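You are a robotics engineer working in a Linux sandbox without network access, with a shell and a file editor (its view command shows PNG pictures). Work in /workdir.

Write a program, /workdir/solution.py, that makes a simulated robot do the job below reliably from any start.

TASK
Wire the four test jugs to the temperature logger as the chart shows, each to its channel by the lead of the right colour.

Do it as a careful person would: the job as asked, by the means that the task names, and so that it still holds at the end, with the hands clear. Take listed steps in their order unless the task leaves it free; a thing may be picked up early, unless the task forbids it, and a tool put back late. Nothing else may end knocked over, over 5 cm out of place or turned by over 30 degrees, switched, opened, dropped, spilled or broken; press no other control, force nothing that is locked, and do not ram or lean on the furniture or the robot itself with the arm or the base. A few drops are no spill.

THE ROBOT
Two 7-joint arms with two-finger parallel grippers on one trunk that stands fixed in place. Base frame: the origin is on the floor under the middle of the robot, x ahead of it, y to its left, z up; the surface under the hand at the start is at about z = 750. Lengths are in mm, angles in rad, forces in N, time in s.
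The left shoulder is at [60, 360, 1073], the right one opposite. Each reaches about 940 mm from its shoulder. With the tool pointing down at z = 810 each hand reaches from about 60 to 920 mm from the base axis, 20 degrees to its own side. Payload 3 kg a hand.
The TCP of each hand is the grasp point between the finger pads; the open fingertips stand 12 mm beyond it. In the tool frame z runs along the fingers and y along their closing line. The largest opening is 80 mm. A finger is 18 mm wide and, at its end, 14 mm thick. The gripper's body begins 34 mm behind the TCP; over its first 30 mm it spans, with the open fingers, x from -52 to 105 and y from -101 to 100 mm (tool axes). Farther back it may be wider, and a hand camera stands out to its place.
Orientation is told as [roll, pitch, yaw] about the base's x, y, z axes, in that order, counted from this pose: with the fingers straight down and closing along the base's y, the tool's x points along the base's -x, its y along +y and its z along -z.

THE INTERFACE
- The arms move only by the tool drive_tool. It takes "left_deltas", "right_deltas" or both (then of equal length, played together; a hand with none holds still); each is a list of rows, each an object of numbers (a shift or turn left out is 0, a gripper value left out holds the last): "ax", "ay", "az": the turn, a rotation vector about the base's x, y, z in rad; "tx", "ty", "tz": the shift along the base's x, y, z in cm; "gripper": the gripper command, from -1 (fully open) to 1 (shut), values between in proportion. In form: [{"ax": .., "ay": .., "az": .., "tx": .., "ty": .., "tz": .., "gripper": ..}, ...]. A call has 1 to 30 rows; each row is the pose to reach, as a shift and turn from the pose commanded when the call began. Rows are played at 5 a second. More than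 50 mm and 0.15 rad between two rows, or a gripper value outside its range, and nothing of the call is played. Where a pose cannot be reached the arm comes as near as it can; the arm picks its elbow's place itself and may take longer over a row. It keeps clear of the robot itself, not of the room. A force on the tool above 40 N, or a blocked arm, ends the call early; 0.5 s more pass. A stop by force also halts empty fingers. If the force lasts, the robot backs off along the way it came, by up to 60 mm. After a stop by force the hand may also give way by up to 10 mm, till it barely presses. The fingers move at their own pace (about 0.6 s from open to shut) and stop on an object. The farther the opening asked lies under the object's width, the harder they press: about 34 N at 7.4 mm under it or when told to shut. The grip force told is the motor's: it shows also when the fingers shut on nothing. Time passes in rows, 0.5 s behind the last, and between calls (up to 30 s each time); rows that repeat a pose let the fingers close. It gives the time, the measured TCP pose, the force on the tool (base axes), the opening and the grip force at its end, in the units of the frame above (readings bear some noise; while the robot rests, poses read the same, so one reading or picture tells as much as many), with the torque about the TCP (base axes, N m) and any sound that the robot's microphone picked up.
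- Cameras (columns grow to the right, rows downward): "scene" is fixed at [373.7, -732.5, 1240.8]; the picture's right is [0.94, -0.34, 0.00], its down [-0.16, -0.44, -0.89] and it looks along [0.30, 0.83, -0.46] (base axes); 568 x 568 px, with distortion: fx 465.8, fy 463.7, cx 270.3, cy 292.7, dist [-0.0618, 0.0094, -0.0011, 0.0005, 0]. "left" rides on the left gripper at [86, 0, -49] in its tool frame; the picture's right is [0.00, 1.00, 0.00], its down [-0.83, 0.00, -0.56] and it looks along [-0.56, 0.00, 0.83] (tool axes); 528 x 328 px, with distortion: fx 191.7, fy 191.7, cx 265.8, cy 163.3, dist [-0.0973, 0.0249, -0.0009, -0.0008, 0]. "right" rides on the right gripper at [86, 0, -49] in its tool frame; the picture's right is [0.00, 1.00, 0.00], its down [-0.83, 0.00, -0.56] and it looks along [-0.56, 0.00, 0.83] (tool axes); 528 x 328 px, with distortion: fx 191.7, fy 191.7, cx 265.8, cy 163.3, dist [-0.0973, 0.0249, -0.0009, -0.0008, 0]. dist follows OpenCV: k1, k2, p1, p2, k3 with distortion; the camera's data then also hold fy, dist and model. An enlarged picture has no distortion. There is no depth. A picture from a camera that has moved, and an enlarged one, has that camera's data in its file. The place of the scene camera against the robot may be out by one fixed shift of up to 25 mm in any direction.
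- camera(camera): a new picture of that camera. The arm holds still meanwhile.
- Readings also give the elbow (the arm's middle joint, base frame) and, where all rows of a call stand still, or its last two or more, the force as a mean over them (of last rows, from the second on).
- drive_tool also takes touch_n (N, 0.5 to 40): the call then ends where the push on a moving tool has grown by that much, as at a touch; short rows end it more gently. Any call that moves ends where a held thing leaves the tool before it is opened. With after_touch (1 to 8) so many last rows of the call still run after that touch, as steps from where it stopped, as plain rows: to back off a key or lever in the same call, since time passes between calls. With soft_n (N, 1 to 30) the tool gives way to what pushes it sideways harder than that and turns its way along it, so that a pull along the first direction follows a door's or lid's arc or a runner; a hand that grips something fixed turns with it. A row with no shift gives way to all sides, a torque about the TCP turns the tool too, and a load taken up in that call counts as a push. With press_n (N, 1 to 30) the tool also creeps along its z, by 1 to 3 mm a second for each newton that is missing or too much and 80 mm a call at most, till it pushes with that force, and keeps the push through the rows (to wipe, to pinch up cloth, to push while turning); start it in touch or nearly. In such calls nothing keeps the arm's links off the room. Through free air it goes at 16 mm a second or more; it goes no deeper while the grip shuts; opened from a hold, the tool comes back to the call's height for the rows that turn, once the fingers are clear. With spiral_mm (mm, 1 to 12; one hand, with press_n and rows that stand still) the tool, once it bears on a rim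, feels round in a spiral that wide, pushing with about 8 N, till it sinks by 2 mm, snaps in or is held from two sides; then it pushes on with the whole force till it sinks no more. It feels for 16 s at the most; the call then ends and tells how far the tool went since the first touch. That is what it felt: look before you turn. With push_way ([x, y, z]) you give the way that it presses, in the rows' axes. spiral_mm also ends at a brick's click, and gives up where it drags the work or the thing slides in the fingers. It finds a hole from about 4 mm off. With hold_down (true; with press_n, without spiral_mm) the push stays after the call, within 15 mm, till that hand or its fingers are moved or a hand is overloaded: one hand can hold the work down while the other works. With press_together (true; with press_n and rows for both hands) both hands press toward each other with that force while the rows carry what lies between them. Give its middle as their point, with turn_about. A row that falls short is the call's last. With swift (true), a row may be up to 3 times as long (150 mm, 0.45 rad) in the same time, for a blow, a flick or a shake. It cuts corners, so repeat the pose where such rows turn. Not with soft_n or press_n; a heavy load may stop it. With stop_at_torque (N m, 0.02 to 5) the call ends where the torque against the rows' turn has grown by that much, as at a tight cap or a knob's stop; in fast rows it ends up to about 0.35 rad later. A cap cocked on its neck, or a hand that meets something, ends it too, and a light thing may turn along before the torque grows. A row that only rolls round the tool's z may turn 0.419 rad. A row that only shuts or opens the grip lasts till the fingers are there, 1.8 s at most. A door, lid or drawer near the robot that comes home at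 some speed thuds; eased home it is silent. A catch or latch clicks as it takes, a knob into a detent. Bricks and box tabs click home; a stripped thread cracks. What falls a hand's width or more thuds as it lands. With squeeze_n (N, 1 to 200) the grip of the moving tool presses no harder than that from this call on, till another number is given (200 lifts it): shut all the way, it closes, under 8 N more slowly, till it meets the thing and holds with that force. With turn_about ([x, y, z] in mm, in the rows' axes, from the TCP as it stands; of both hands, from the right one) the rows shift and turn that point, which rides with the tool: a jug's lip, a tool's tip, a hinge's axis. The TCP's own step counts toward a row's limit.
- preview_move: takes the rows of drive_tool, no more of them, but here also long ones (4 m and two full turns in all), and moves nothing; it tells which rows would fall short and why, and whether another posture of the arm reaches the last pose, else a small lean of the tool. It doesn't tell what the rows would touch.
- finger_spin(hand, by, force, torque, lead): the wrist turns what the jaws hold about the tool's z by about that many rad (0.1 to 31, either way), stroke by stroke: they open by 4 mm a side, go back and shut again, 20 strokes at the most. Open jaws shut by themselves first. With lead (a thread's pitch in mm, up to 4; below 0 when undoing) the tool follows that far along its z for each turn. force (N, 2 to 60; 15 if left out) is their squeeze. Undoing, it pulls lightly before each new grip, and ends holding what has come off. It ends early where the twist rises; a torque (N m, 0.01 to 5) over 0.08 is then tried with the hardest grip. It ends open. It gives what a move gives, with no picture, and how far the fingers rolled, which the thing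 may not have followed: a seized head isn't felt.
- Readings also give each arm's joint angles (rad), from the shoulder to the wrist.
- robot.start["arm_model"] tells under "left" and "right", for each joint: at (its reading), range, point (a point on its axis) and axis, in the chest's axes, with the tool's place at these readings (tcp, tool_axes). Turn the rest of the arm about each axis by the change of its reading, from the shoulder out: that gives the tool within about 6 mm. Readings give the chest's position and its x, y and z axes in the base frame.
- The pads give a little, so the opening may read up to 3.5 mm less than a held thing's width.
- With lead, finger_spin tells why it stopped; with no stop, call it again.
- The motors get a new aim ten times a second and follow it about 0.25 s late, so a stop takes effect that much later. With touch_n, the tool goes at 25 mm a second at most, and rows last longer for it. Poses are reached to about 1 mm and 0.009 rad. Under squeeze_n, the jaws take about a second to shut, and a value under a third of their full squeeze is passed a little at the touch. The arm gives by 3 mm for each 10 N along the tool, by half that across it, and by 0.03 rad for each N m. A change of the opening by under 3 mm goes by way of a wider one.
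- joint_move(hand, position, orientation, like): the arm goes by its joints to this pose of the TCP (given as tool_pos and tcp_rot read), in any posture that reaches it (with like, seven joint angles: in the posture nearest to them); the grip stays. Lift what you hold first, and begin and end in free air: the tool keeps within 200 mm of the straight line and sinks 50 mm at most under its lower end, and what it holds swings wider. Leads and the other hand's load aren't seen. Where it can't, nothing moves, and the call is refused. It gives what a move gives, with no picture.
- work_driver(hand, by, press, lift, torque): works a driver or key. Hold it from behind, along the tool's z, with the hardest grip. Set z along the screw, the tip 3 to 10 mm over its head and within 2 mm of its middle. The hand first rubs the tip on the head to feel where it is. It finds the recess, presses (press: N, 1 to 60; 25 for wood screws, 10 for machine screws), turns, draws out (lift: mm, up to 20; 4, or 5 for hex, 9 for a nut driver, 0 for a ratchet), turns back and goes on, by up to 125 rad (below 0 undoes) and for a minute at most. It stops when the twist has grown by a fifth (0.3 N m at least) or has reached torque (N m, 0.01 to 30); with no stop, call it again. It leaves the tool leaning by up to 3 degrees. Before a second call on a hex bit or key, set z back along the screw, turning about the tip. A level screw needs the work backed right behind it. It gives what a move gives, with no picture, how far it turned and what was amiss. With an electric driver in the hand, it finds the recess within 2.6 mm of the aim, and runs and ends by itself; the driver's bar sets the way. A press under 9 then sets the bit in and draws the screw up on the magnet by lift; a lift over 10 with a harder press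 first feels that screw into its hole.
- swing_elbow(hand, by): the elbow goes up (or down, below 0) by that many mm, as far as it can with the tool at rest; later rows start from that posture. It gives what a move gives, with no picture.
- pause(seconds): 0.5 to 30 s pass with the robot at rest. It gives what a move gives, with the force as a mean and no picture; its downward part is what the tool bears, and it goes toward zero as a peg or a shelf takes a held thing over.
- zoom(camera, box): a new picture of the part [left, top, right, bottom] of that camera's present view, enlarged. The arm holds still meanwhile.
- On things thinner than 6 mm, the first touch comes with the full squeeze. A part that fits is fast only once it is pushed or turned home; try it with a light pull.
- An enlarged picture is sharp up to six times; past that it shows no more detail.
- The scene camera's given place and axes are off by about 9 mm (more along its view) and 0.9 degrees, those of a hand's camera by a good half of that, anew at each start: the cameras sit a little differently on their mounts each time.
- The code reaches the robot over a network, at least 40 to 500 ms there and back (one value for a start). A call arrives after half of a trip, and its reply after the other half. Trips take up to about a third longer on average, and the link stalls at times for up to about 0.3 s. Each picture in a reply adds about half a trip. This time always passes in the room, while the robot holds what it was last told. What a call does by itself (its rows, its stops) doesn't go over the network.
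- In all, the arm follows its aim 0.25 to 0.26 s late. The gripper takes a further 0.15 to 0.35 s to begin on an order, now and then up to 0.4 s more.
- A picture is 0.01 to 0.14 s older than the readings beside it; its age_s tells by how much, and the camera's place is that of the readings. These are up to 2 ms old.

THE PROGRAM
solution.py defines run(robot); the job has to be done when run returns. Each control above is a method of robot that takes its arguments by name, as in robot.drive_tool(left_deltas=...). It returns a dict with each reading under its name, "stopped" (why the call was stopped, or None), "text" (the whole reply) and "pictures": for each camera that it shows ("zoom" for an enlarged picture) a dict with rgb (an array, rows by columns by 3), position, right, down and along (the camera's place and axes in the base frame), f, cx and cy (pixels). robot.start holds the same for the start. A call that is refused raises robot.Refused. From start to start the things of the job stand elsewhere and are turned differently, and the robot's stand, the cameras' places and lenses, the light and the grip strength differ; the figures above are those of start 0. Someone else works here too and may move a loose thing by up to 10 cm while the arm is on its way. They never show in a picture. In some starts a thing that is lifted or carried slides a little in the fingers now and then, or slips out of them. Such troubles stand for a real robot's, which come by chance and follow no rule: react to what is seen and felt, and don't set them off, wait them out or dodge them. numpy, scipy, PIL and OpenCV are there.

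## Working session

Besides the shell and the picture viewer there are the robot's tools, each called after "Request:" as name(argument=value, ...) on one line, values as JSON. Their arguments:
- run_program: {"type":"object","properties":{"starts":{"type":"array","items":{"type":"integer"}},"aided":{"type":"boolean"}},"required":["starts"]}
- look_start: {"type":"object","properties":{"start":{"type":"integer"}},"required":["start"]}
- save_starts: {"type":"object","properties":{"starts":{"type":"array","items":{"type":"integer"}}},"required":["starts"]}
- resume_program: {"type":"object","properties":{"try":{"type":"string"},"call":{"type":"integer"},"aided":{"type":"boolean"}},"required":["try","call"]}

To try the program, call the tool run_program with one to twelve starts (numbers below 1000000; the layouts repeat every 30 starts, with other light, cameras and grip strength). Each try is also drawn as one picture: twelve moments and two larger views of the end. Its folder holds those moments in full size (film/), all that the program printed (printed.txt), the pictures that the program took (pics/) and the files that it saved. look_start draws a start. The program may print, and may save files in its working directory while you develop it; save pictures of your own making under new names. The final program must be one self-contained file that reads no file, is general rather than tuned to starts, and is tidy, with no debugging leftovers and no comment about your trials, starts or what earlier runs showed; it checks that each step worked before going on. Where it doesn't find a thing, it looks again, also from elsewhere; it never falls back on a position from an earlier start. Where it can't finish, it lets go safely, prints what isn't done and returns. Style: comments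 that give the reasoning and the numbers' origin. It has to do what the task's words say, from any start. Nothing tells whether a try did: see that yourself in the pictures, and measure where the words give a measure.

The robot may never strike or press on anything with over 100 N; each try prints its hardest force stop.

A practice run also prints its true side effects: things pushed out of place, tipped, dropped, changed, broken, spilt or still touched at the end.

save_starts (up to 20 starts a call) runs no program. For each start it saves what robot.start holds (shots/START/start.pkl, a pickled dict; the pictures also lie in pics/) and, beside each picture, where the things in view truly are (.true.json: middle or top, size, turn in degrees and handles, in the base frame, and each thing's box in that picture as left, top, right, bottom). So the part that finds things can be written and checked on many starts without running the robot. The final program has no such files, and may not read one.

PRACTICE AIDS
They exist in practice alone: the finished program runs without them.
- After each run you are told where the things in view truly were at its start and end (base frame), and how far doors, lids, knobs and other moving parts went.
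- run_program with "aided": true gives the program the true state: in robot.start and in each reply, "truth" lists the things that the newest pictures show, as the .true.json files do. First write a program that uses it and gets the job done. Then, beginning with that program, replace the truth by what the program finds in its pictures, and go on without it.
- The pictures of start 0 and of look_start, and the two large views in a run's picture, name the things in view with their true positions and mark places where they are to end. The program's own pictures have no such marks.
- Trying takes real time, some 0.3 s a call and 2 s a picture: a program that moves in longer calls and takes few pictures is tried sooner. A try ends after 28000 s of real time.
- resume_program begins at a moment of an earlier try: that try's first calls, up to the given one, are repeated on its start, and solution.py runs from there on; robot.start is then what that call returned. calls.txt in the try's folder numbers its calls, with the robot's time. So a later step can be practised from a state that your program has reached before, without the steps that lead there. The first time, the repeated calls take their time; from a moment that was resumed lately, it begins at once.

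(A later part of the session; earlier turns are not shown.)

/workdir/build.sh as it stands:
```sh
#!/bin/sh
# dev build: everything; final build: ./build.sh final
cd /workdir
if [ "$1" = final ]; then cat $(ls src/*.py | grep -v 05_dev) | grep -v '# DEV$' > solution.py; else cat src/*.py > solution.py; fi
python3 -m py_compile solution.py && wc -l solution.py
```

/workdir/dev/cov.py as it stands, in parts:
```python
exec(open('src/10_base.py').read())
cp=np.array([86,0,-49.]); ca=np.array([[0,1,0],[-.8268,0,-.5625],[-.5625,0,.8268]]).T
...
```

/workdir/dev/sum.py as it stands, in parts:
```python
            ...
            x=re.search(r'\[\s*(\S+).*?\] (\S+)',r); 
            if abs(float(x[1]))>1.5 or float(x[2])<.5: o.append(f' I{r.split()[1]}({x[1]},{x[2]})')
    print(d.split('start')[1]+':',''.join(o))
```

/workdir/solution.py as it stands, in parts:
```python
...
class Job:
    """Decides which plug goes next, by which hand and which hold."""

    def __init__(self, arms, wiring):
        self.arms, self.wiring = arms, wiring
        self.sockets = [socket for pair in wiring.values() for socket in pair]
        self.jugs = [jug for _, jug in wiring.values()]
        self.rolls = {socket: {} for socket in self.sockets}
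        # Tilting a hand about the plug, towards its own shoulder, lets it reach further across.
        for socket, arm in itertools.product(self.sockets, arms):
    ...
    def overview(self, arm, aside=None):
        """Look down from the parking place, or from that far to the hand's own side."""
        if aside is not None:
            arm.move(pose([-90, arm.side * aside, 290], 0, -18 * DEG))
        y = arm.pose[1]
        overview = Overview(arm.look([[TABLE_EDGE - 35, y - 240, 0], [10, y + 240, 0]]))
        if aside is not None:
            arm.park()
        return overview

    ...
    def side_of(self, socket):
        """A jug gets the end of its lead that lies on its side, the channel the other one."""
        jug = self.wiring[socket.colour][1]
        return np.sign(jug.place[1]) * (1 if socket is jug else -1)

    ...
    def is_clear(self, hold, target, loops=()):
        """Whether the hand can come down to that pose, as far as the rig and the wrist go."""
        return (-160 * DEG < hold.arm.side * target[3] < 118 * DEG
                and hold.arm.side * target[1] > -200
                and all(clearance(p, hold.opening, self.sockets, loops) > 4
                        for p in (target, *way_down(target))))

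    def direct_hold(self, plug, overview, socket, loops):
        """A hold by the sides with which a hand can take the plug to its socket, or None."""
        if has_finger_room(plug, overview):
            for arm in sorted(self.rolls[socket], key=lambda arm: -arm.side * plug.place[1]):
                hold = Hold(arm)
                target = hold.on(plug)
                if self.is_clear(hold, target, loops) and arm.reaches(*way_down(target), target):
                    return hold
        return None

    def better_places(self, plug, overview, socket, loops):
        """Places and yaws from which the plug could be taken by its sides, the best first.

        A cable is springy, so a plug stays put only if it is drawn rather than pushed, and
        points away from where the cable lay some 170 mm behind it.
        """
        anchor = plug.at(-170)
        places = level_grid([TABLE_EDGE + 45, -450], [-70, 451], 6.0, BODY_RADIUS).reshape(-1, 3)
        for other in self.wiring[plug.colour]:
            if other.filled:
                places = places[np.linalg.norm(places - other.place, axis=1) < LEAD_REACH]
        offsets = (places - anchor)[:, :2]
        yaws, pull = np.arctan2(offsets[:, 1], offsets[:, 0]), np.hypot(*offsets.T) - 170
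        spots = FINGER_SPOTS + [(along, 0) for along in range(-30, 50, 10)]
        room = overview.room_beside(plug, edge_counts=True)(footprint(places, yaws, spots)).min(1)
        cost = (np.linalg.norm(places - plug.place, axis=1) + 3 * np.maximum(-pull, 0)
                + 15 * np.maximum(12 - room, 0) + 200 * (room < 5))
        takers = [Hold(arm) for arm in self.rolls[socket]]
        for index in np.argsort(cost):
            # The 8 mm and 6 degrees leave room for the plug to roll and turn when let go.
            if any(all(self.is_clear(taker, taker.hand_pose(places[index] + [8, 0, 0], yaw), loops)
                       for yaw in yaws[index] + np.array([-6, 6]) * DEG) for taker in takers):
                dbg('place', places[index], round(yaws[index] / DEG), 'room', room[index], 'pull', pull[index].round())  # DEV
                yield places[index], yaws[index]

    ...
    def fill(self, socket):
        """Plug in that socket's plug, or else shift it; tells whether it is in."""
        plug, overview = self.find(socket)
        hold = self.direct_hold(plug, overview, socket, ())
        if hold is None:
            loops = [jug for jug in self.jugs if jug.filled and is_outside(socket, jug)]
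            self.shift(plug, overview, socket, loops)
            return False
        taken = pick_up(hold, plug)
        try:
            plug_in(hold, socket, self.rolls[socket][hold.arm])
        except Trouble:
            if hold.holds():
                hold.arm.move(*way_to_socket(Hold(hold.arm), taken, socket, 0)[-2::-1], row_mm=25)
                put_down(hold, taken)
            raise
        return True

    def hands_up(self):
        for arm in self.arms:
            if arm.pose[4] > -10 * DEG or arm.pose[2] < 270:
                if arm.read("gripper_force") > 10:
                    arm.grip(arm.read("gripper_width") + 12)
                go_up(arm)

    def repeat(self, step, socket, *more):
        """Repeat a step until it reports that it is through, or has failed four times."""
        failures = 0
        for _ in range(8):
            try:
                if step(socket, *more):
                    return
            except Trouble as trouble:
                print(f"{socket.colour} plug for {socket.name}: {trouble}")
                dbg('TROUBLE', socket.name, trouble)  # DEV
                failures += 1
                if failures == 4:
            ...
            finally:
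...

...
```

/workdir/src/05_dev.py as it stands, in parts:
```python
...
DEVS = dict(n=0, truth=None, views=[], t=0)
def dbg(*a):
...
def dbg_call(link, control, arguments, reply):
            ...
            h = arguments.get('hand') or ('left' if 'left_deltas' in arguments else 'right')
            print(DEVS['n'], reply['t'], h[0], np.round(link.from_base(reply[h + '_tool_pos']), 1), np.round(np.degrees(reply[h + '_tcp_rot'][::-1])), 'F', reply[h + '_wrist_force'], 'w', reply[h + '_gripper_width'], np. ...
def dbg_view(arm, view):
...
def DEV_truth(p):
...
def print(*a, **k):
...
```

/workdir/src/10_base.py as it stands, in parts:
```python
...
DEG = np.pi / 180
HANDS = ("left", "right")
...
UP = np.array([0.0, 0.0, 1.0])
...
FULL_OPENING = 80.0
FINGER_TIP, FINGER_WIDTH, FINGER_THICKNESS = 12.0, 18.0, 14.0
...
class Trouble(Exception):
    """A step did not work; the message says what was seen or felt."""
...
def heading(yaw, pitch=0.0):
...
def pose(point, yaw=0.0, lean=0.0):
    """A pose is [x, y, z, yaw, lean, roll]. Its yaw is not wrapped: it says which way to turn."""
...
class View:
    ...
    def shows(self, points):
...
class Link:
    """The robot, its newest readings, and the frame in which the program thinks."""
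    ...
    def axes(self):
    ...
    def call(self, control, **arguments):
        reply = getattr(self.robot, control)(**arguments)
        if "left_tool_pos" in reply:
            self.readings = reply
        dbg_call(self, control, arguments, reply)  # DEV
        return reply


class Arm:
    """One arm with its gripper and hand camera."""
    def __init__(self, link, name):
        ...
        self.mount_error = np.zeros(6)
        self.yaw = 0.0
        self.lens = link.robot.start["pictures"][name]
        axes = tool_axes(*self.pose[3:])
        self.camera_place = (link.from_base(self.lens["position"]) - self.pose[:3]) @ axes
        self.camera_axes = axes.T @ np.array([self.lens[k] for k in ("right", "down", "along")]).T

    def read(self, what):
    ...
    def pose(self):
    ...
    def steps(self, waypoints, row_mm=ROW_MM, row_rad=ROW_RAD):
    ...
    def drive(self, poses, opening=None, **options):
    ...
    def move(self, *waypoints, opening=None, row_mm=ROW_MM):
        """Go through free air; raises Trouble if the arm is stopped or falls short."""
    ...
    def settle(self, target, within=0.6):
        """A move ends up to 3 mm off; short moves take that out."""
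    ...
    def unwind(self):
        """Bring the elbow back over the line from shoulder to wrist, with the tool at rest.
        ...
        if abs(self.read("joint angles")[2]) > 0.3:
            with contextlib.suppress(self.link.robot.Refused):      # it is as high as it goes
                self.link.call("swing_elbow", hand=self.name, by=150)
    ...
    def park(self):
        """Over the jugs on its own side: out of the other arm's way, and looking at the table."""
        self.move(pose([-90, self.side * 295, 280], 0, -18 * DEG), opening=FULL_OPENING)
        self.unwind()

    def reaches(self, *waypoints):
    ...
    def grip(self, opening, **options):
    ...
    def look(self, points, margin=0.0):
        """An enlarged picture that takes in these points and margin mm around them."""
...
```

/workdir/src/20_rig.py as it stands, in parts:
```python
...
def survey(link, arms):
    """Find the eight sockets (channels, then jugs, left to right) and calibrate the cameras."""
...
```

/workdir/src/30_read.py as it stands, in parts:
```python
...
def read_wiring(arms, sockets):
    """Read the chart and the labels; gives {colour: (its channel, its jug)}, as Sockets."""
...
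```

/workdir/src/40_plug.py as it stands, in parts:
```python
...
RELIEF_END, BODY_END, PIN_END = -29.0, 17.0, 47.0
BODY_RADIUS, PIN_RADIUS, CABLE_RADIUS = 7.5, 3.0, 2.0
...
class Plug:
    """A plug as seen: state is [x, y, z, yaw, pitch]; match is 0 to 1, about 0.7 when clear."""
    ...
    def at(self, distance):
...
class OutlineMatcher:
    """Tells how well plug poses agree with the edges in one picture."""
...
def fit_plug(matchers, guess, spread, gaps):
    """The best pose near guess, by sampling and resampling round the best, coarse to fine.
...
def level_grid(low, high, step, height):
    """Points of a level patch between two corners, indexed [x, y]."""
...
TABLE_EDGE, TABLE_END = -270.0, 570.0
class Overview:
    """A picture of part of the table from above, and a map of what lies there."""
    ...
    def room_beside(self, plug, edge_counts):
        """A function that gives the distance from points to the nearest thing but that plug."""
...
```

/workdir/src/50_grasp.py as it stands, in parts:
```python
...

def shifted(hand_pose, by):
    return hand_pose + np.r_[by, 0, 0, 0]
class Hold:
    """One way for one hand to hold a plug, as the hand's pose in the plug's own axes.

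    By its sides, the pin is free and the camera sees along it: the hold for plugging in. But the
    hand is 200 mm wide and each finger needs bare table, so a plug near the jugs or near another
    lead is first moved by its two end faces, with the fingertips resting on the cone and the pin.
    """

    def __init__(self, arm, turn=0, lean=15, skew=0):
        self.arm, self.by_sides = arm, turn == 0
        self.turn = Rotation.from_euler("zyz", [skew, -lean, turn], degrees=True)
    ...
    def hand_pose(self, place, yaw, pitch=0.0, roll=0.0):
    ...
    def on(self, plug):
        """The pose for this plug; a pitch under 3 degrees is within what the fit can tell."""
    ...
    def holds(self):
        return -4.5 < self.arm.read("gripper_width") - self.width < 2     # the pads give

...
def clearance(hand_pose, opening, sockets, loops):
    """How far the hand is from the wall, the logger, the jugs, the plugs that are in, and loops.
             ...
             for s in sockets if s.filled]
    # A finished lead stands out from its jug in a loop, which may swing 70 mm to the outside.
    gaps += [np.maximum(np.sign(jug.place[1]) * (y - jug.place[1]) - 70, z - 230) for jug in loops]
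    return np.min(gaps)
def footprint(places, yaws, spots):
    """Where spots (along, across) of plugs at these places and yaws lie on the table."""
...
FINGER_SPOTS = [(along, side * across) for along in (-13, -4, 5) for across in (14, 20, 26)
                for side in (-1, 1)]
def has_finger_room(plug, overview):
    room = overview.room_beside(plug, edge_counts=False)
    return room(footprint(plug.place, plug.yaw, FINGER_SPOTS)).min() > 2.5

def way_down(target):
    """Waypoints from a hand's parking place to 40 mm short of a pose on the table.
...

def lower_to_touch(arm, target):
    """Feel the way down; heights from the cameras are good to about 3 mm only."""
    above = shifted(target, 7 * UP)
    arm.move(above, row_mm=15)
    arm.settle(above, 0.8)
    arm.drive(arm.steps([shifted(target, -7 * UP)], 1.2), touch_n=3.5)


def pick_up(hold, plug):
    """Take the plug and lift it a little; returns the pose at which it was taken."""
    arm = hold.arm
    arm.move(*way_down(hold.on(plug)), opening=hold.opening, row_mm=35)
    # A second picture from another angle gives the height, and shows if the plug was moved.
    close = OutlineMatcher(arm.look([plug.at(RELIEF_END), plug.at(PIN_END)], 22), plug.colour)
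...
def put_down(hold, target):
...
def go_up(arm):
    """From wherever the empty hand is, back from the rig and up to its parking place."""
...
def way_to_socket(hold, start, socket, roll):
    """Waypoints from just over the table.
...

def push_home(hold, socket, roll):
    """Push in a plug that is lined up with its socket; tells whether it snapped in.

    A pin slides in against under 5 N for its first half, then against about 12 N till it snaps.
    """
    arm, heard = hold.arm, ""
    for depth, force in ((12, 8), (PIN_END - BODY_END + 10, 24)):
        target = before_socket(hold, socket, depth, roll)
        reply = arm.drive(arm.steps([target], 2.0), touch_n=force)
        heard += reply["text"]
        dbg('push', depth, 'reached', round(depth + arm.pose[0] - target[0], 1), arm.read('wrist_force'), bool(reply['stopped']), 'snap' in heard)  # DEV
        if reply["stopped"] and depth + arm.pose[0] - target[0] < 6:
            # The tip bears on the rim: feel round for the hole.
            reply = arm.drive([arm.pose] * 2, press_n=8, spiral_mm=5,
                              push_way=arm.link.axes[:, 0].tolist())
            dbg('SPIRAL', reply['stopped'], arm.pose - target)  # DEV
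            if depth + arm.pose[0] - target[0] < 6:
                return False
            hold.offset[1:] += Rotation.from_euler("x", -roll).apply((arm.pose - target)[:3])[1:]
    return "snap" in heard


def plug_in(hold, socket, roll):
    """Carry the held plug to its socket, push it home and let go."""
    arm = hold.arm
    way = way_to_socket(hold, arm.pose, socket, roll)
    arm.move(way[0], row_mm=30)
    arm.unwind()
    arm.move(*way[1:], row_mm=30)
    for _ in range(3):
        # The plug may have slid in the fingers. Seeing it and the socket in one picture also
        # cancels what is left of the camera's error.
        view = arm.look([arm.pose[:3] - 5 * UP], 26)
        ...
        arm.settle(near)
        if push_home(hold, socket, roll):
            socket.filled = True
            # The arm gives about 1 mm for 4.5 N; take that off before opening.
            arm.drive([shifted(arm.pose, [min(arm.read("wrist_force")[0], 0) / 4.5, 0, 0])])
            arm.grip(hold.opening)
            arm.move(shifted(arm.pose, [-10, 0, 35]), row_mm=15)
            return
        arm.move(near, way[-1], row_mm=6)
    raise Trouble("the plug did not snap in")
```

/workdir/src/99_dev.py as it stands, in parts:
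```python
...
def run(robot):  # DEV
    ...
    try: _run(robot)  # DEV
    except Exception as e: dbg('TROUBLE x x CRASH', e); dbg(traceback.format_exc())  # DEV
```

View /workdir/v/a.png

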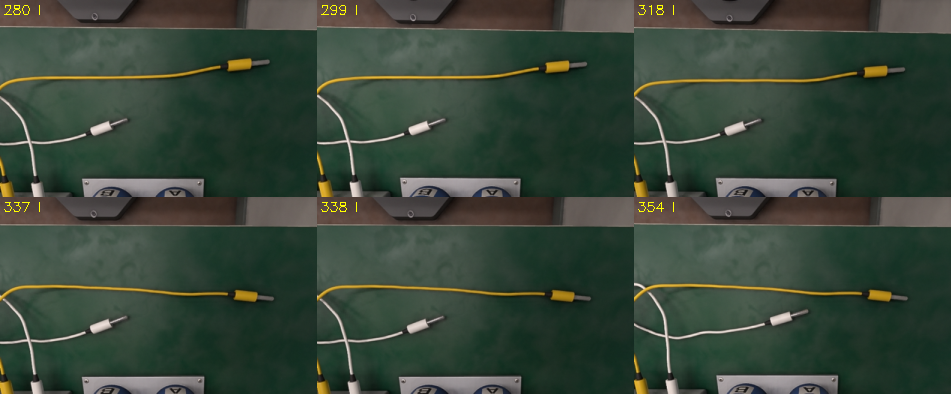

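```bash
cd /workdir && python3 - <<'E'
p='src/10_base.py'; s=open(p).read()
s=s.replace("""        reply = getattr(self.robot, control)(**arguments)
""","""        try:
            reply = getattr(self.robot, control)(**arguments)
        except self.robot.Refused as refusal:
            raise Trouble(str(refusal)) from refusal
""")
s=s.replace("contextlib.suppress(self.link.robot.Refused):      # it is","contextlib.suppress(Trouble):      # refused when it is")
open(p,'w').write(s)

p='src/50_grasp.py'; s=open(p).read()
s=s.replace("""which may swing 70 mm to the outside.
    gaps += [np.maximum(np.sign(jug.place[1]) * (y - jug.place[1]) - 70,""","""which swings up to 60 mm to the outside.
    gaps += [np.maximum(np.sign(jug.place[1]) * (y - jug.place[1]) - 56,""")
a=s.index("def lower_to_touch"); b=s.index("def pick_up")
s=s[:a]+'''def lower_to_touch(arm, target):
    """Feel the way down to a plug, whose height is known to about 3 mm; tells if it touched.

    The table's height is known to 1 mm, so the fingertips stop just short of it.
    """
    above, bottom, lean = shifted(target, 7 * UP), shifted(target, -7 * UP), abs(target[4])
    bottom[2] = max(bottom[2], FINGER_TIP * np.cos(lean) + FINGER_WIDTH / 2 * np.sin(lean) + 1.5)
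    arm.move(above, row_mm=15)
    arm.settle(above, 0.8)
    return bool(arm.drive(arm.steps([bottom], 1.0), touch_n=3.5)["stopped"])


'''+s[b:]
s=s.replace("""    lower_to_touch(arm, target)
    dbg('touch at', (arm.pose - target)[:3])  # DEV
    if hold.by_sides:
        arm.move(shifted(arm.pose, 0.8 * UP))
""","""    if lower_to_touch(arm, target) and hold.by_sides:
        arm.move(shifted(arm.pose, 0.8 * UP))
        dbg('touched')  # DEV
    dbg('touch at', (arm.pose - target)[:3])  # DEV
""")
a=s.index("def push_home"); b=s.index("def plug_in")
s=s[:a]+'''def push_home(hold, socket, roll):
    """Push in a plug that is lined up with its socket, and let go of it if it snaps in.

    A pin slides in against under 5 N for its first half, then against about 12 N till it snaps.
    """
    arm, heard = hold.arm, ""

    def depth():
        return arm.pose[0] - before_socket(hold, socket, 0, roll)[0]

    for goal, force in ((12, 8), (PIN_END - BODY_END + 10, 24)):
        target = before_socket(hold, socket, max(goal, depth() + 1), roll)
        reply = arm.drive(arm.steps([target], 2.0), touch_n=force)
        heard += reply["text"]
        dbg('push', goal, 'reached', round(depth(), 1), arm.read('wrist_force'), bool(reply['stopped']), 'snap' in heard)  # DEV
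        if depth() < 6:
            # The tip bears on the rim: feel round for the hole.
            heard += arm.drive([arm.pose] * 2, press_n=8, spiral_mm=5,
                               push_way=arm.link.axes[:, 0].tolist())["text"]
            dbg('SPIRAL', arm.pose - target)  # DEV
            if depth() < 6:
                return
            hold.offset[1:] += Rotation.from_euler("x", -roll).apply((arm.pose - target)[:3])[1:]
    if "snap" in heard:
        socket.filled = True
        # The arm gives about 1 mm for 4.5 N; take that off before opening.
        arm.drive([shifted(arm.pose, [min(arm.read("wrist_force")[0], 0) / 4.5, 0, 0])])
        arm.grip(hold.opening)
        arm.move(shifted(arm.pose, OFF_PLUG), row_mm=15)


'''+s[b:]
s=s.replace("""        if push_home(hold, socket, roll):
            socket.filled = True
            # The arm gives about 1 mm for 4.5 N; take that off before opening.
            arm.drive([shifted(arm.pose, [min(arm.read("wrist_force")[0], 0) / 4.5, 0, 0])])
            arm.grip(hold.opening)
            arm.move(shifted(arm.pose, [-10, 0, 35]), row_mm=15)
            return
""","""        push_home(hold, socket, roll)
        if socket.filled:
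            return
""")
s=s.replace('''plugging in

def before_socket''','''plugging in

OFF_PLUG = [-10.0, 0.0, 35.0]       # along the fingers, till their tips are clear of the plug


def before_socket''')
s+='''

def reseat(hold, plug, socket, roll):
    """Push home a plug that has worked part of the way out of its socket."""
    arm = hold.arm
    target = hold.hand_pose(plug.place, 0, 0, roll)
    over = shifted(target, OFF_PLUG)
    arm.move(np.r_[-105, over[1], 280, over[3:]], np.r_[-105, over[1], max(over[2], 125), over[3:]],
             over, target, opening=hold.opening, row_mm=20)
    arm.grip(0)
    if not hold.holds():
        raise Trouble("the fingers did not close on the plug")
    push_home(hold, socket, roll)
'''
open(p,'w').write(s)
E
cat > src/60_job.py <<'E'

# ---------------------------------------------------------------------------- the job

LEAD_REACH = 440.0      # from one socket; a lead is 550 mm long, and its bends take the rest


def is_at_edge(plug):
    return min(plug.place[0], plug.at(PIN_END)[0]) < TABLE_EDGE + 20


def is_outside(socket, jug):
    return socket.place[1] / jug.place[1] > 1


class Job:
    """Decides which plug goes next, by which hand and which hold."""

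    def __init__(self, arms, wiring):
        self.arms, self.wiring = arms, wiring
        self.sockets = [socket for pair in wiring.values() for socket in pair]
        self.jugs = [jug for _, jug in wiring.values()]
        self.rolls = {socket: {} for socket in self.sockets}
        # Tilting a hand about the plug, towards its own shoulder, lets it reach further across.
        for socket, arm in itertools.product(self.sockets, arms):
            for roll in (0, -arm.side * 15 * DEG):
                poses = [before_socket(Hold(arm), socket, depth, roll) for depth in (-60, 45)]
                if arm.side * socket.place[1] > -120 and arm.reaches(*poses):
                    self.rolls[socket][arm] = roll
                    break
        dbg('rolls', {s.name: {a.name: round(r / DEG) for a, r in v.items()} for s, v in self.rolls.items()})  # DEV

    def arm_at(self, y):
        return self.arms[0 if y > 0 else 1]

    def other_end(self, socket):
        return next(other for other in self.wiring[socket.colour] if other is not socket)

    def side_of(self, socket):
        """A jug gets the end of its lead that lies on its side, the channel the other one."""
        jug = self.wiring[socket.colour][1]
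        return np.sign(jug.place[1]) * (1 if socket is jug else -1)

    def overview(self, arm, aside=None):
        """Look down from the parking place, or from that far to the hand's own side."""
        if aside is not None:
            arm.move(pose([-90, arm.side * aside, 290], 0, -18 * DEG))
        y = arm.pose[1]
        overview = Overview(arm.look([[TABLE_EDGE - 35, y - 240, 0], [10, y + 240, 0]]))
        if aside is not None:
            arm.park()
        return overview

    def search(self, socket):
        """The loose plug for this socket and the overview that shows it, or None."""
        side, seen = self.side_of(socket), []
        near, far = self.arm_at(side), self.arm_at(-side)
        for arm, aside in ((near, None), (near, 60), (far, None), (near, 420), (far, 60)):
            overview = self.overview(arm, aside)
            for plug in overview.plugs(socket.colour)[:2]:
                if all(np.linalg.norm(plug.place - known.place) > 25 for known, _ in seen):
                    seen.append((plug, overview))
            dbg('find', socket.name, arm.name, aside, [p for p, _ in seen], 'true', [DEV_truth(p) for p, _ in seen])  # DEV
            seen.sort(key=lambda found: -side * found[0].place[1])
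            # A lone plug on the far side is the other end, unless that one is plugged in.
            if seen and (len(seen) > 1 or side * seen[0][0].place[1] > 0
                         or self.other_end(socket).filled):
                return seen[0]
        return None

    def find(self, socket):
        """As search; but a plug that is hidden or hard by the rig is drawn out by its other end."""
        other = self.other_end(socket)
        for last in (False, False, True):
            found = self.search(socket)
            if last or other.filled or (found and self.holds_for(*found, EASY_HOLDS)):
                break
            handle = self.search(other)
            dbg('tug', handle)  # DEV
            if not (handle and self.shift(*handle, other, draw=110)):
                break
            self.hands_up()
        if found is None:
            raise Trouble("it is not to be seen")
        return found

    def is_clear(self, hold, target, loops=()):
        """Whether the hand can come down to that pose, as far as the rig and the wrist go."""
        return (-160 * DEG < hold.arm.side * target[3] < 118 * DEG
                and hold.arm.side * target[1] > -200
                and all(clearance(p, hold.opening, self.sockets, loops) > 4
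                        for p in (target, *way_down(target))))

    def holds_for(self, plug, overview, end_holds):
        """The holds that have room at this plug, the best first."""
        own = self.arm_at(plug.place[1])
        kinds = [SIDE_HOLD] * has_finger_room(plug, overview) + end_holds
        holds = [Hold(arm, kind) for arm in (own, self.arm_at(-own.side)) for kind in kinds]
        return [hold for hold in holds if self.is_clear(hold, hold.on(plug))]

    def direct_hold(self, plug, overview, socket, loops=()):
        """A hold by the sides with which a hand can take the plug to its socket, or None."""
        for hold in self.holds_for(plug, overview, []):
            target = hold.on(plug)
            if (hold.arm in self.rolls[socket] and self.is_clear(hold, target, loops)
                    and hold.arm.reaches(*way_down(target), target)):
                return hold
        return None

    def better_places(self, plug, overview, socket, loops, draw):
        """Places and yaws from which the plug could be taken by its sides, the best first.

        A cable is springy, so a plug stays put only if it is drawn rather than pushed, and
        points away from where the cable lay some 170 mm behind it.
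        """
        anchor = plug.at(-170)
        places = level_grid([TABLE_EDGE + 45, -450], [-70, 451], 6.0, BODY_RADIUS).reshape(-1, 3)
        other = self.other_end(socket)
        if other.filled:
            places = places[np.linalg.norm(places - other.place, axis=1) < LEAD_REACH]
        offsets = (places - anchor)[:, :2]
        yaws, pull = np.arctan2(offsets[:, 1], offsets[:, 0]), np.hypot(*offsets.T) - 170
        spots = FINGER_SPOTS + [(along, 0) for along in range(-30, 50, 10)]
        room = overview.room_beside(plug, edge_counts=True)(footprint(places, yaws, spots)).min(1)
        cost = (np.linalg.norm(places - plug.place, axis=1) + 3 * np.maximum(draw - pull, 0)
                + 15 * np.maximum(12 - room, 0) + 200 * (room < 5))
        takers = [Hold(arm) for arm in self.rolls[socket]]
        for index in np.argsort(cost):
            # Let go, a plug may roll by 8 mm, turn by 6 degrees or spring back by 14 mm.
            place, yaw = places[index], yaws[index]
            landings = [(place + [8, 0, 0], yaw - 6 * DEG), (place + [8, 0, 0], yaw + 6 * DEG),
                        (place - 14 * heading(yaw), yaw)]
            if any(all(self.is_clear(taker, taker.hand_pose(*landing), loops)
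                       for landing in landings) for taker in takers):
                DEVS['place'] = f'{place} {yaw / DEG:.0f} room {room[index]:.0f} pull {pull[index]:.0f}'  # DEV
                yield place, yaw

    def shift(self, plug, overview, socket, loops=(), draw=0):
        """Move a plug to where it can be taken to its socket; tells whether a hand could."""
        holds = self.holds_for(plug, overview, EASY_HOLDS + TIGHT_HOLDS)
        places = self.better_places(plug, overview, socket, loops, draw)
        for place, yaw in itertools.islice(places, 0, 60, 10):
            for hold in holds:
                source, target = hold.on(plug), hold.hand_pose(place, yaw)
                if self.is_clear(hold, target) and hold.arm.reaches(*way_down(source), source,
                                                                    target):
                    dbg('place', DEVS['place'], 'hold', np.round(source[3:] / DEG))  # DEV
                    pick_up(hold, plug)
                    put_down(hold, target)
                    return True
        return False

    def lay_ready(self, socket, *loops):
        """Tell whether the plug lies ready, outside these jugs' loops; if not, shift it."""
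        plug, overview = self.find(socket)
        if not is_at_edge(plug) and self.direct_hold(plug, overview, socket, loops):
            return True
        if not self.shift(plug, overview, socket, loops):
            raise Trouble("no hand can get at it")
        return False

    def fill(self, socket):
        """Plug in that socket's plug, or else shift it; tells whether it is in."""
        plug, overview = self.find(socket)
        hold = self.direct_hold(plug, overview, socket)
        if hold is None:
            loops = [jug for jug in self.jugs if jug.filled and is_outside(socket, jug)]
            if not self.shift(plug, overview, socket, loops):
                raise Trouble("no hand can get at it")
            return False
        taken = pick_up(hold, plug)
        try:
            plug_in(hold, socket, self.rolls[socket][hold.arm])
        except Trouble:
            if hold.holds():
                hold.arm.move(*way_to_socket(Hold(hold.arm), taken, socket, 0)[-2::-1], row_mm=25)
                put_down(hold, taken)
            raise
        return True

    def push_back(self, socket, plug):
        arm = max(self.rolls[socket], key=lambda arm: arm.side * socket.place[1])
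        reseat(Hold(arm), plug, socket, self.rolls[socket][arm])
        return True

    def hands_up(self):
        for arm in self.arms:
            if not arm.is_parked():
                if arm.read("gripper_force") > 10:
                    arm.grip(arm.read("gripper_width") + 12)
                go_up(arm)

    def repeat(self, step, socket, *more):
        """Repeat a step until it reports that it is through, or has failed four times."""
        failures = 0
        for _ in range(8):
            try:
                if socket.filled or step(socket, *more):
                    return
            except Trouble as trouble:
                print(f"The {socket.colour} plug for {socket.name}: {trouble}.")
                dbg('TROUBLE', socket.name, trouble)  # DEV
                failures += 1
                if failures == 4:
                    return
            finally:
                self.hands_up()

    def prepare(self):
        """Secure the plugs that could fall or be out of reach; returns the sockets in order.

        Channels go first, as a lead that hangs from a jug bars the hand's way to the table.
        Leads go from the rig outward, so that no loop is hooked round a later lead, and inner
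        jugs before outer ones, whose leads pass in front of them.
        """
        overviews = {arm: self.overview(arm) for arm in self.arms}
        distance = dict.fromkeys(self.wiring, 0.0)
        for socket in self.sockets:
            overview = overviews[self.arm_at(self.side_of(socket))]
            plugs = overview.plugs(socket.colour)
            dbg('first', plugs)  # DEV
            distance[socket.colour] -= plugs[0].place[0] if plugs else TABLE_EDGE / 2
            if not (plugs and self.holds_for(plugs[0], overview, EASY_HOLDS)
                    and not is_at_edge(plugs[0])):
                self.repeat(self.lay_ready, socket)
        channels = [self.wiring[colour][0] for colour in sorted(distance, key=distance.get)]
        return channels + sorted(self.jugs, key=lambda jug: abs(jug.place[1]))

    def fill_all(self, order):
        for socket in order:
            if socket in self.jugs and not socket.filled:
                # A hand that reaches under a finished loop would catch it and pull a plug out.
                for jug in self.jugs:
                    if is_outside(jug, socket):
                        self.repeat(self.lay_ready, jug, socket)
            self.repeat(self.fill, socket)

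    def plugs_in(self, sockets, point):
        """What sits in these sockets, seen from above, where a gap behind the socket shows."""
        arm = self.arm_at(point[1])
        arm.move(pose(point, 0, -10 * DEG))
        view = arm.look([socket.place - [25, 0, 0] for socket in sockets], 35)
        arm.park()
        return [fit_plug([OutlineMatcher(view, socket.colour)],
                         Plug(socket.colour, np.r_[socket.place - [BODY_END + 4, 0, 0], 0, 0]),
                         [8, 1, 0.5, 1.5, 1], (2, 1, 0.6)) for socket in sockets]

    def inspect(self):
        """Check that each plug is still home, from a second place if the first leaves a doubt."""
        for middle, points in ((240, ([-60, 240, 340], [-45, 300, 330])),
                               (0, ([-70, 90, 290], [-70, -90, 290])),
                               (-240, ([-60, -240, 340], [-45, -300, 330]))):
            doubts = {s: [] for s in self.sockets if abs(s.place[1] - middle) < 120}
            for point in points:
                sockets = list(doubts)
                for socket, plug in zip(sockets, self.plugs_in(sockets, point) if sockets else ()):
                    # The fit is good to about 2 mm; with its pin hidden a plug matches 0.6 or so.
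                    gap = socket.place[0] - plug.at(BODY_END)[0]
                    dbg('inspect', socket.name, [round(-gap, 1), 0], round(plug.match, 2), DEV_truth(plug))  # DEV
                    socket.filled = plug.match > 0.4 and gap < 4
                    doubts[socket].append(plug)
                    if socket.filled:
                        del doubts[socket]
            for socket, plugs in doubts.items():
                plug = max(plugs, key=lambda plug: plug.match)
                if plug.match > 0.4:
                    self.repeat(self.push_back, socket, plug)

    def do(self):
        order = self.prepare()
        for _ in range(3):
            self.fill_all(order)
            self.inspect()
            if all(socket.filled for socket in self.sockets):
                break


def run(robot):
    link = Link(robot)
    arms = [Arm(link, hand) for hand in HANDS]
    try:
        job = Job(arms, read_wiring(arms, survey(link, arms)))
    except Trouble as trouble:
        print(f"Not done: no lead is plugged in, because {trouble}.")
        dbg('TROUBLE x x', trouble)  # DEV
        return
    dbg('origin', link.origin, link.yaw / DEG)  # DEV
    try:
        job.do()
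    except Trouble as trouble:
        print(f"Cannot go on: {trouble}.")
        dbg('TROUBLE x x END', trouble)  # DEV
    for socket in job.sockets:
        state = "is in" if socket.filled else "is NOT in"
        print(f"The {socket.colour} lead {state} {socket.name}.")
E
python3 - <<'E'
p='/workdir/src/50_grasp.py'; s=open(p).read()
s=s.replace('''def shifted(''','''# Holds as (turn, lean, skew) of the hand against the plug, in degrees. Leaning the hand back, and
# then skewing it, gets the fingers closer to the rig, but takes the wrist near its limits.
SIDE_HOLD = (0, 15, 0)
EASY_HOLDS = [(turn, lean, 0) for lean in (5, 15, 23, 30) for turn in (-90, 90)]
TIGHT_HOLDS = [(turn, lean, skew) for skew in (-8, 8, -16, 16) for lean in (23, 30, 38)
               for turn in (-90, 90)]


def shifted(''',1)
s=s.replace('''    def __init__(self, arm, turn=0, lean=15, skew=0):
''','''    def __init__(self, arm, kind=SIDE_HOLD):
        turn, lean, skew = kind
''')
s=s.replace("return room(footprint(plug.place, plug.yaw, FINGER_SPOTS)).min() > 2.5","return bool(room(footprint(plug.place, plug.yaw, FINGER_SPOTS)).min() > 2.5)")
open(p,'w').write(s)
p='/workdir/src/10_base.py'; s=open(p).read()
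s=s.replace('''        """Over the jugs on its own side: out of the other arm's way, and looking at the table."""
        self.move(pose([-90, self.side * 295, 280], 0, -18 * DEG), opening=FULL_OPENING)
        self.unwind()
''','''        self.move(self.parking, opening=FULL_OPENING)
        self.unwind()

    def is_parked(self):
        return np.linalg.norm((self.pose - self.parking)[:3]) < 15
''')
s=s.replace('''        self.yaw = 0.0
        self.lens''','''        self.yaw = 0.0
        # Over the jugs on its own side: out of the other arm's way, and looking at the table.
        self.parking = pose([-90, self.side * 295, 280], 0, -18 * DEG)
        self.lens''')
open(p,'w').write(s)
p='/workdir/src/05_dev.py'; s=open(p).read()
s=s.replace("('left', 'right', 'chest', 't:')","('left', 'right', 'chest', 't:', 'stops so')")
open(p,'w').write(s)
p='/workdir/dev/sum.py'; s=open(p).read()
s=s.replace("r'\\[\\s*(\\S+).*?\\] (\\S+)'","r'\\[(?:np.float64\\()?([-\\d.]+).*?\\] (\\S+)'").replace("abs(float(x[1]))>1.5","abs(float(x[1]))>2.5")
open(p,'w').write(s)
E
./build.sh
```

```text
1330 solution.py
```

Request:
run_program(starts=[15,29,8,9,11,12,13,14], aided=true)

```text
start 15: the program ran to its end; ended at 1387 s after 896 calls; force stops 0; side effects: none; picture: runs/014_start15/film.png
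truly, at the start (base frame, mm): yellow lead middle [569.0, -9.0, 753.0]; yellow plug middle [569.0, 267.0, 757.0], turned -180.0 degrees; yellow plug middle [566.0, -286.0, 757.0], turned 179.0 degrees; white lead middle [660.0, 63.0, 754.0]; white plug middle [649.0, 339.0, 757.0], turned -179.0 degrees; white plug middle [717.0, -206.0, 766.0], turned -171.0 degrees; red lead middle [516.0, 34.0, 753.0]; red plug middle [529.0, 311.0, 757.0], turned 178.0 degrees; red plug middle [502.0, -243.0, 757.0], turned 176.0 degrees; blue lead middle [690.0, -43.0, 753.0]; blue plug middle [680.0, 226.0, 757.0], turned 18.0 degrees; blue plug middle [642.0, -310.0, 757.0], turned -1.0 degrees; large steel spring middle [605.0, -570.0, 766.0], turned -90.0 degrees
truly, at the end (base frame, mm): yellow lead middle [618.0, 167.0, 850.0]; yellow plug middle [737.0, 300.0, 967.0], turned 90.0 degrees; yellow plug middle [737.0, 25.0, 793.0], turned -91.0 degrees; white lead middle [622.0, 97.0, 827.0]; white plug middle [737.0, 185.0, 967.0], turned 97.0 degrees; white plug middle [737.0, 75.0, 793.0], turned 132.0 degrees; red lead middle [524.0, -146.0, 712.0]; red plug middle [737.0, -75.0, 793.0], turned 92.0 degrees; red plug middle [455.0, -175.0, 487.0], turned -154.0 degrees; blue lead middle [609.0, -155.0, 831.0]; blue plug middle [533.0, 83.0, 758.0], turned 21.0 degrees; blue plug middle [737.0, -300.0, 967.0], turned -89.0 degrees; large steel spring middle [605.0, -570.0, 766.0], turned -90.0 degrees; white pump bellows middle [595.0, -650.0, 770.0], turned -90.0 degrees; marker pen middle [975.0, -440.0, 759.0], turned -70.0 degrees

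start 29: the program ran to its end; ended at 544 s after 378 calls; force stops 0; side effects: none; picture: runs/014_start29/film.png
truly, at the start (base frame, mm): yellow lead middle [612.0, -44.0, 754.0]; yellow plug middle [591.0, 230.0, 757.0], turned 7.0 degrees; yellow plug middle [671.0, -313.0, 757.0], turned 18.0 degrees; white lead middle [657.0, 68.0, 754.0]; white plug middle [645.0, 344.0, 757.0], turned -177.0 degrees; white plug middle [720.0, -195.0, 766.0], turned -166.0 degrees; red lead middle [518.0, 72.0, 753.0]; red plug middle [525.0, 349.0, 757.0], turned 179.0 degrees; red plug middle [510.0, -205.0, 757.0], turned 178.0 degrees; blue lead middle [643.0, -66.0, 754.0]; blue plug middle [692.0, 202.0, 757.0], turned 165.0 degrees; blue plug middle [613.0, -337.0, 757.0], turned 179.0 degrees; large steel spring middle [605.0, -520.0, 766.0], turned -90.0 degrees
truly, at the end (base frame, mm): yellow lead middle [622.0, 206.0, 845.0]; yellow plug middle [737.0, 350.0, 967.0], turned 90.0 degrees; yellow plug middle [737.0, 75.0, 793.0], turned -93.0 degrees; white lead middle [626.0, 192.0, 832.0]; white plug middle [737.0, 235.0, 967.0], turned 89.0 degrees; white plug middle [737.0, 125.0, 793.0], turned -89.0 degrees; red lead middle [616.0, -111.0, 829.0]; red plug middle [737.0, -25.0, 793.0], turned 90.0 degrees; red plug middle [737.0, -135.0, 967.0], turned -91.0 degrees; blue lead middle [620.0, -121.0, 842.0]; blue plug middle [737.0, 25.0, 793.0], turned -90.0 degrees; blue plug middle [737.0, -250.0, 967.0], turned -93.0 degrees; large steel spring middle [605.0, -520.0, 766.0], turned -90.0 degrees; white pump bellows middle [595.0, -600.0, 770.0], turned -90.0 degrees; marker pen middle [975.0, -390.0, 759.0], turned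 -70.0 degrees

start 8: the program ran to its end; ended at 570 s after 361 calls; force stops 0; side effects: none; picture: runs/014_start8/film.png
truly, at the start (base frame, mm): yellow lead middle [461.0, -25.0, 753.0]; yellow plug middle [457.0, 252.0, 757.0], turned 176.0 degrees; yellow plug middle [463.0, -302.0, 757.0], turned 180.0 degrees; white lead middle [566.0, 68.0, 753.0]; white plug middle [574.0, 345.0, 757.0], turned -175.0 degrees; white plug middle [559.0, -208.0, 757.0], turned 176.0 degrees; red lead middle [443.0, 72.0, 753.0]; red plug middle [476.0, 347.0, 757.0], turned 176.0 degrees; red plug middle [410.0, -203.0, 757.0], turned 172.0 degrees; blue lead middle [509.0, -48.0, 753.0]; blue plug middle [518.0, 228.0, 757.0], turned 179.0 degrees; blue plug middle [499.0, -325.0, 757.0], turned 177.0 degrees
truly, at the end (base frame, mm): yellow lead middle [520.0, 143.0, 862.0]; yellow plug middle [637.0, 300.0, 967.0], turned 91.0 degrees; yellow plug middle [637.0, 25.0, 793.0], turned -96.0 degrees; white lead middle [522.0, 138.0, 833.0]; white plug middle [637.0, 185.0, 967.0], turned -92.0 degrees; white plug middle [637.0, 75.0, 793.0], turned 94.0 degrees; red lead middle [523.0, -74.0, 855.0]; red plug middle [637.0, -75.0, 793.0], turned 95.0 degrees; red plug middle [637.0, -185.0, 967.0], turned -91.0 degrees; blue lead middle [531.0, -165.0, 835.0]; blue plug middle [637.0, -25.0, 793.0], turned 90.0 degrees; blue plug middle [637.0, -300.0, 967.0], turned -90.0 degrees; large steel spring middle [505.0, -570.0, 766.0], turned -90.0 degrees; white pump bellows middle [495.0, -650.0, 770.0], turned -90.0 degrees; marker pen middle [875.0, -440.0, 759.0], turned -70.0 degrees

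start 9: the program ran to its end; ended at 734 s after 517 calls; force stops 2, the hardest at 48 N; side effects: none; picture: runs/014_start9/film.png
truly, at the start (base frame, mm): yellow lead middle [616.0, -161.0, 753.0]; yellow plug middle [565.0, 108.0, 757.0], turned -180.0 degrees; yellow plug middle [666.0, -430.0, 757.0], turned -170.0 degrees; white lead middle [671.0, 27.0, 753.0]; white plug middle [656.0, 304.0, 757.0], turned -171.0 degrees; white plug middle [685.0, -250.0, 757.0], turned -179.0 degrees; red lead middle [544.0, -129.0, 753.0]; red plug middle [510.0, 146.0, 757.0], turned -172.0 degrees; red plug middle [577.0, -404.0, 757.0], turned -174.0 degrees; blue lead middle [591.0, 1.0, 754.0]; blue plug middle [591.0, 273.0, 757.0], turned -173.0 degrees; blue plug middle [586.0, -264.0, 757.0], turned -161.0 degrees; large steel spring middle [605.0, -620.0, 766.0], turned -90.0 degrees
truly, at the end (base frame, mm): yellow lead middle [621.0, 125.0, 845.0]; yellow plug middle [737.0, 250.0, 967.0], turned 90.0 degrees; yellow plug middle [737.0, -25.0, 793.0], turned -97.0 degrees; white lead middle [623.0, 91.0, 836.0]; white plug middle [737.0, 135.0, 967.0], turned -90.0 degrees; white plug middle [737.0, 25.0, 793.0], turned 89.0 degrees; red lead middle [620.0, -216.0, 827.0]; red plug middle [737.0, -125.0, 793.0], turned 101.0 degrees; red plug middle [737.0, -235.0, 967.0], turned -92.0 degrees; blue lead middle [627.0, -226.0, 834.0]; blue plug middle [737.0, -75.0, 793.0], turned 91.0 degrees; blue plug middle [737.0, -350.0, 967.0], turned -90.0 degrees; large steel spring middle [605.0, -620.0, 766.0], turned -90.0 degrees; white pump bellows middle [595.0, -700.0, 770.0], turned -90.0 degrees; marker pen middle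 [975.0, -490.0, 759.0], turned -70.0 degrees

start 11: the program ran to its end; ended at 599 s after 405 calls; force stops 1, the hardest at 40 N; side effects: none; picture: runs/014_start11/film.png
truly, at the start (base frame, mm): yellow lead middle [563.0, -65.0, 753.0]; yellow plug middle [567.0, 212.0, 757.0], turned 180.0 degrees; yellow plug middle [557.0, -341.0, 757.0], turned 178.0 degrees; white lead middle [682.0, 12.0, 753.0]; white plug middle [693.0, 288.0, 757.0], turned -176.0 degrees; white plug middle [671.0, -265.0, 757.0], turned 176.0 degrees; red lead middle [506.0, -76.0, 753.0]; red plug middle [508.0, 201.0, 757.0], turned -180.0 degrees; red plug middle [501.0, -353.0, 757.0], turned 179.0 degrees; blue lead middle [646.0, -121.0, 753.0]; blue plug middle [616.0, 154.0, 757.0], turned -173.0 degrees; blue plug middle [673.0, -397.0, 757.0], turned -175.0 degrees
truly, at the end (base frame, mm): yellow lead middle [618.0, 120.0, 845.0]; yellow plug middle [737.0, 250.0, 967.0], turned 91.0 degrees; yellow plug middle [737.0, -25.0, 793.0], turned 103.0 degrees; white lead middle [613.0, 82.0, 831.0]; white plug middle [737.0, 135.0, 967.0], turned 90.0 degrees; white plug middle [737.0, 25.0, 793.0], turned 91.0 degrees; red lead middle [615.0, -210.0, 829.0]; red plug middle [737.0, -125.0, 793.0], turned 92.0 degrees; red plug middle [737.0, -235.0, 967.0], turned -92.0 degrees; blue lead middle [620.0, -225.0, 842.0]; blue plug middle [737.0, -75.0, 793.0], turned 91.0 degrees; blue plug middle [737.0, -350.0, 967.0], turned -97.0 degrees; large steel spring middle [605.0, -620.0, 766.0], turned -90.0 degrees; white pump bellows middle [595.0, -700.0, 770.0], turned -90.0 degrees; marker pen middle [975.0, -490.0, 759.0], turned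 -70.0 degrees

start 12: the program ran to its end; ended at 681 s after 399 calls; force stops 0; side effects: none; picture: runs/014_start12/film.png
truly, at the start (base frame, mm): yellow lead middle [501.0, 121.0, 754.0]; yellow plug middle [509.0, 395.0, 757.0], turned -179.0 degrees; yellow plug middle [515.0, -154.0, 757.0], turned -174.0 degrees; white lead middle [624.0, 76.0, 753.0]; white plug middle [635.0, 352.0, 757.0], turned -176.0 degrees; white plug middle [614.0, -201.0, 757.0], turned 176.0 degrees; red lead middle [515.0, -17.0, 755.0]; red plug middle [489.0, 258.0, 757.0], turned 179.0 degrees; red plug middle [543.0, -292.0, 757.0], turned -177.0 degrees; blue lead middle [578.0, 153.0, 753.0]; blue plug middle [589.0, 430.0, 757.0], turned 178.0 degrees; blue plug middle [565.0, -123.0, 757.0], turned 177.0 degrees; large steel spring middle [555.0, -470.0, 766.0], turned -90.0 degrees
truly, at the end (base frame, mm): yellow lead middle [580.0, 236.0, 857.0]; yellow plug middle [687.0, 400.0, 967.0], turned 119.0 degrees; yellow plug middle [687.0, 125.0, 793.0], turned 91.0 degrees; white lead middle [578.0, 221.0, 829.0]; white plug middle [687.0, 285.0, 967.0], turned -94.0 degrees; white plug middle [687.0, 175.0, 793.0], turned -116.0 degrees; red lead middle [566.0, 18.0, 858.0]; red plug middle [687.0, 25.0, 793.0], turned 90.0 degrees; red plug middle [687.0, -85.0, 967.0], turned -90.0 degrees; blue lead middle [574.0, -70.0, 837.0]; blue plug middle [687.0, 75.0, 793.0], turned 91.0 degrees; blue plug middle [687.0, -200.0, 967.0], turned -91.0 degrees; large steel spring middle [555.0, -470.0, 766.0], turned -90.0 degrees; white pump bellows middle [545.0, -550.0, 770.0], turned -90.0 degrees; marker pen middle [925.0, -340.0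, 759.0], turned -70.0 degrees

start 13: the program ran to its end; ended at 632 s after 385 calls; force stops 0; side effects: none; picture: runs/014_start13/film.png
truly, at the start (base frame, mm): yellow lead middle [524.0, -47.0, 754.0]; yellow plug middle [485.0, 227.0, 757.0], turned -172.0 degrees; yellow plug middle [559.0, -322.0, 757.0], turned -173.0 degrees; white lead middle [537.0, -51.0, 753.0]; white plug middle [582.0, 223.0, 757.0], turned 168.0 degrees; white plug middle [490.0, -324.0, 757.0], turned 169.0 degrees; red lead middle [425.0, 18.0, 753.0]; red plug middle [419.0, 295.0, 757.0], turned -178.0 degrees; red plug middle [430.0, -259.0, 757.0], turned -180.0 degrees; blue lead middle [575.0, 123.0, 753.0]; blue plug middle [559.0, 399.0, 757.0], turned -176.0 degrees; blue plug middle [589.0, -154.0, 757.0], turned -178.0 degrees
truly, at the end (base frame, mm): yellow lead middle [523.0, 225.0, 840.0]; yellow plug middle [637.0, 350.0, 967.0], turned 90.0 degrees; yellow plug middle [637.0, 75.0, 793.0], turned 92.0 degrees; white lead middle [535.0, 159.0, 828.0]; white plug middle [637.0, 235.0, 967.0], turned -91.0 degrees; white plug middle [637.0, 125.0, 793.0], turned 99.0 degrees; red lead middle [510.0, -106.0, 833.0]; red plug middle [637.0, -25.0, 793.0], turned 91.0 degrees; red plug middle [637.0, -135.0, 967.0], turned -89.0 degrees; blue lead middle [575.0, 49.0, 762.0]; blue plug middle [637.0, 25.0, 793.0], turned 92.0 degrees; blue plug middle [557.0, -127.0, 758.0], turned -35.0 degrees; large steel spring middle [505.0, -520.0, 766.0], turned -90.0 degrees; white pump bellows middle [495.0, -600.0, 770.0], turned -90.0 degrees; marker pen middle [875.0, -390.0, 759.0], turned -70.0 degrees

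start 14: the program ran to its end; ended at 540 s after 374 calls; force stops 0; side effects: none; picture: runs/014_start14/film.png
truly, at the start (base frame, mm): yellow lead middle [603.0, -101.0, 753.0]; yellow plug middle [588.0, 168.0, 757.0], turned 167.0 degrees; yellow plug middle [653.0, -370.0, 757.0], turned -174.0 degrees; white lead middle [660.0, 42.0, 753.0]; white plug middle [660.0, 319.0, 757.0], turned -174.0 degrees; white plug middle [660.0, -235.0, 757.0], turned 178.0 degrees; red lead middle [510.0, -103.0, 753.0]; red plug middle [507.0, 174.0, 757.0], turned -179.0 degrees; red plug middle [512.0, -380.0, 757.0], turned 180.0 degrees; blue lead middle [584.0, 23.0, 754.0]; blue plug middle [602.0, 298.0, 757.0], turned -178.0 degrees; blue plug middle [600.0, -244.0, 757.0], turned -157.0 degrees
truly, at the end (base frame, mm): yellow lead middle [621.0, 173.0, 843.0]; yellow plug middle [737.0, 300.0, 967.0], turned 90.0 degrees; yellow plug middle [737.0, 25.0, 793.0], turned 90.0 degrees; white lead middle [621.0, 142.0, 837.0]; white plug middle [737.0, 185.0, 967.0], turned -91.0 degrees; white plug middle [737.0, 75.0, 793.0], turned 91.0 degrees; red lead middle [615.0, -160.0, 828.0]; red plug middle [737.0, -75.0, 793.0], turned 116.0 degrees; red plug middle [737.0, -185.0, 967.0], turned -92.0 degrees; blue lead middle [620.0, -172.0, 842.0]; blue plug middle [737.0, -25.0, 793.0], turned -90.0 degrees; blue plug middle [737.0, -300.0, 967.0], turned -94.0 degrees; large steel spring middle [605.0, -570.0, 766.0], turned -90.0 degrees; white pump bellows middle [595.0, -650.0, 770.0], turned -90.0 degrees; marker pen middle [975.0, -440.0, 759.0], turned -70.0 degrees
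```

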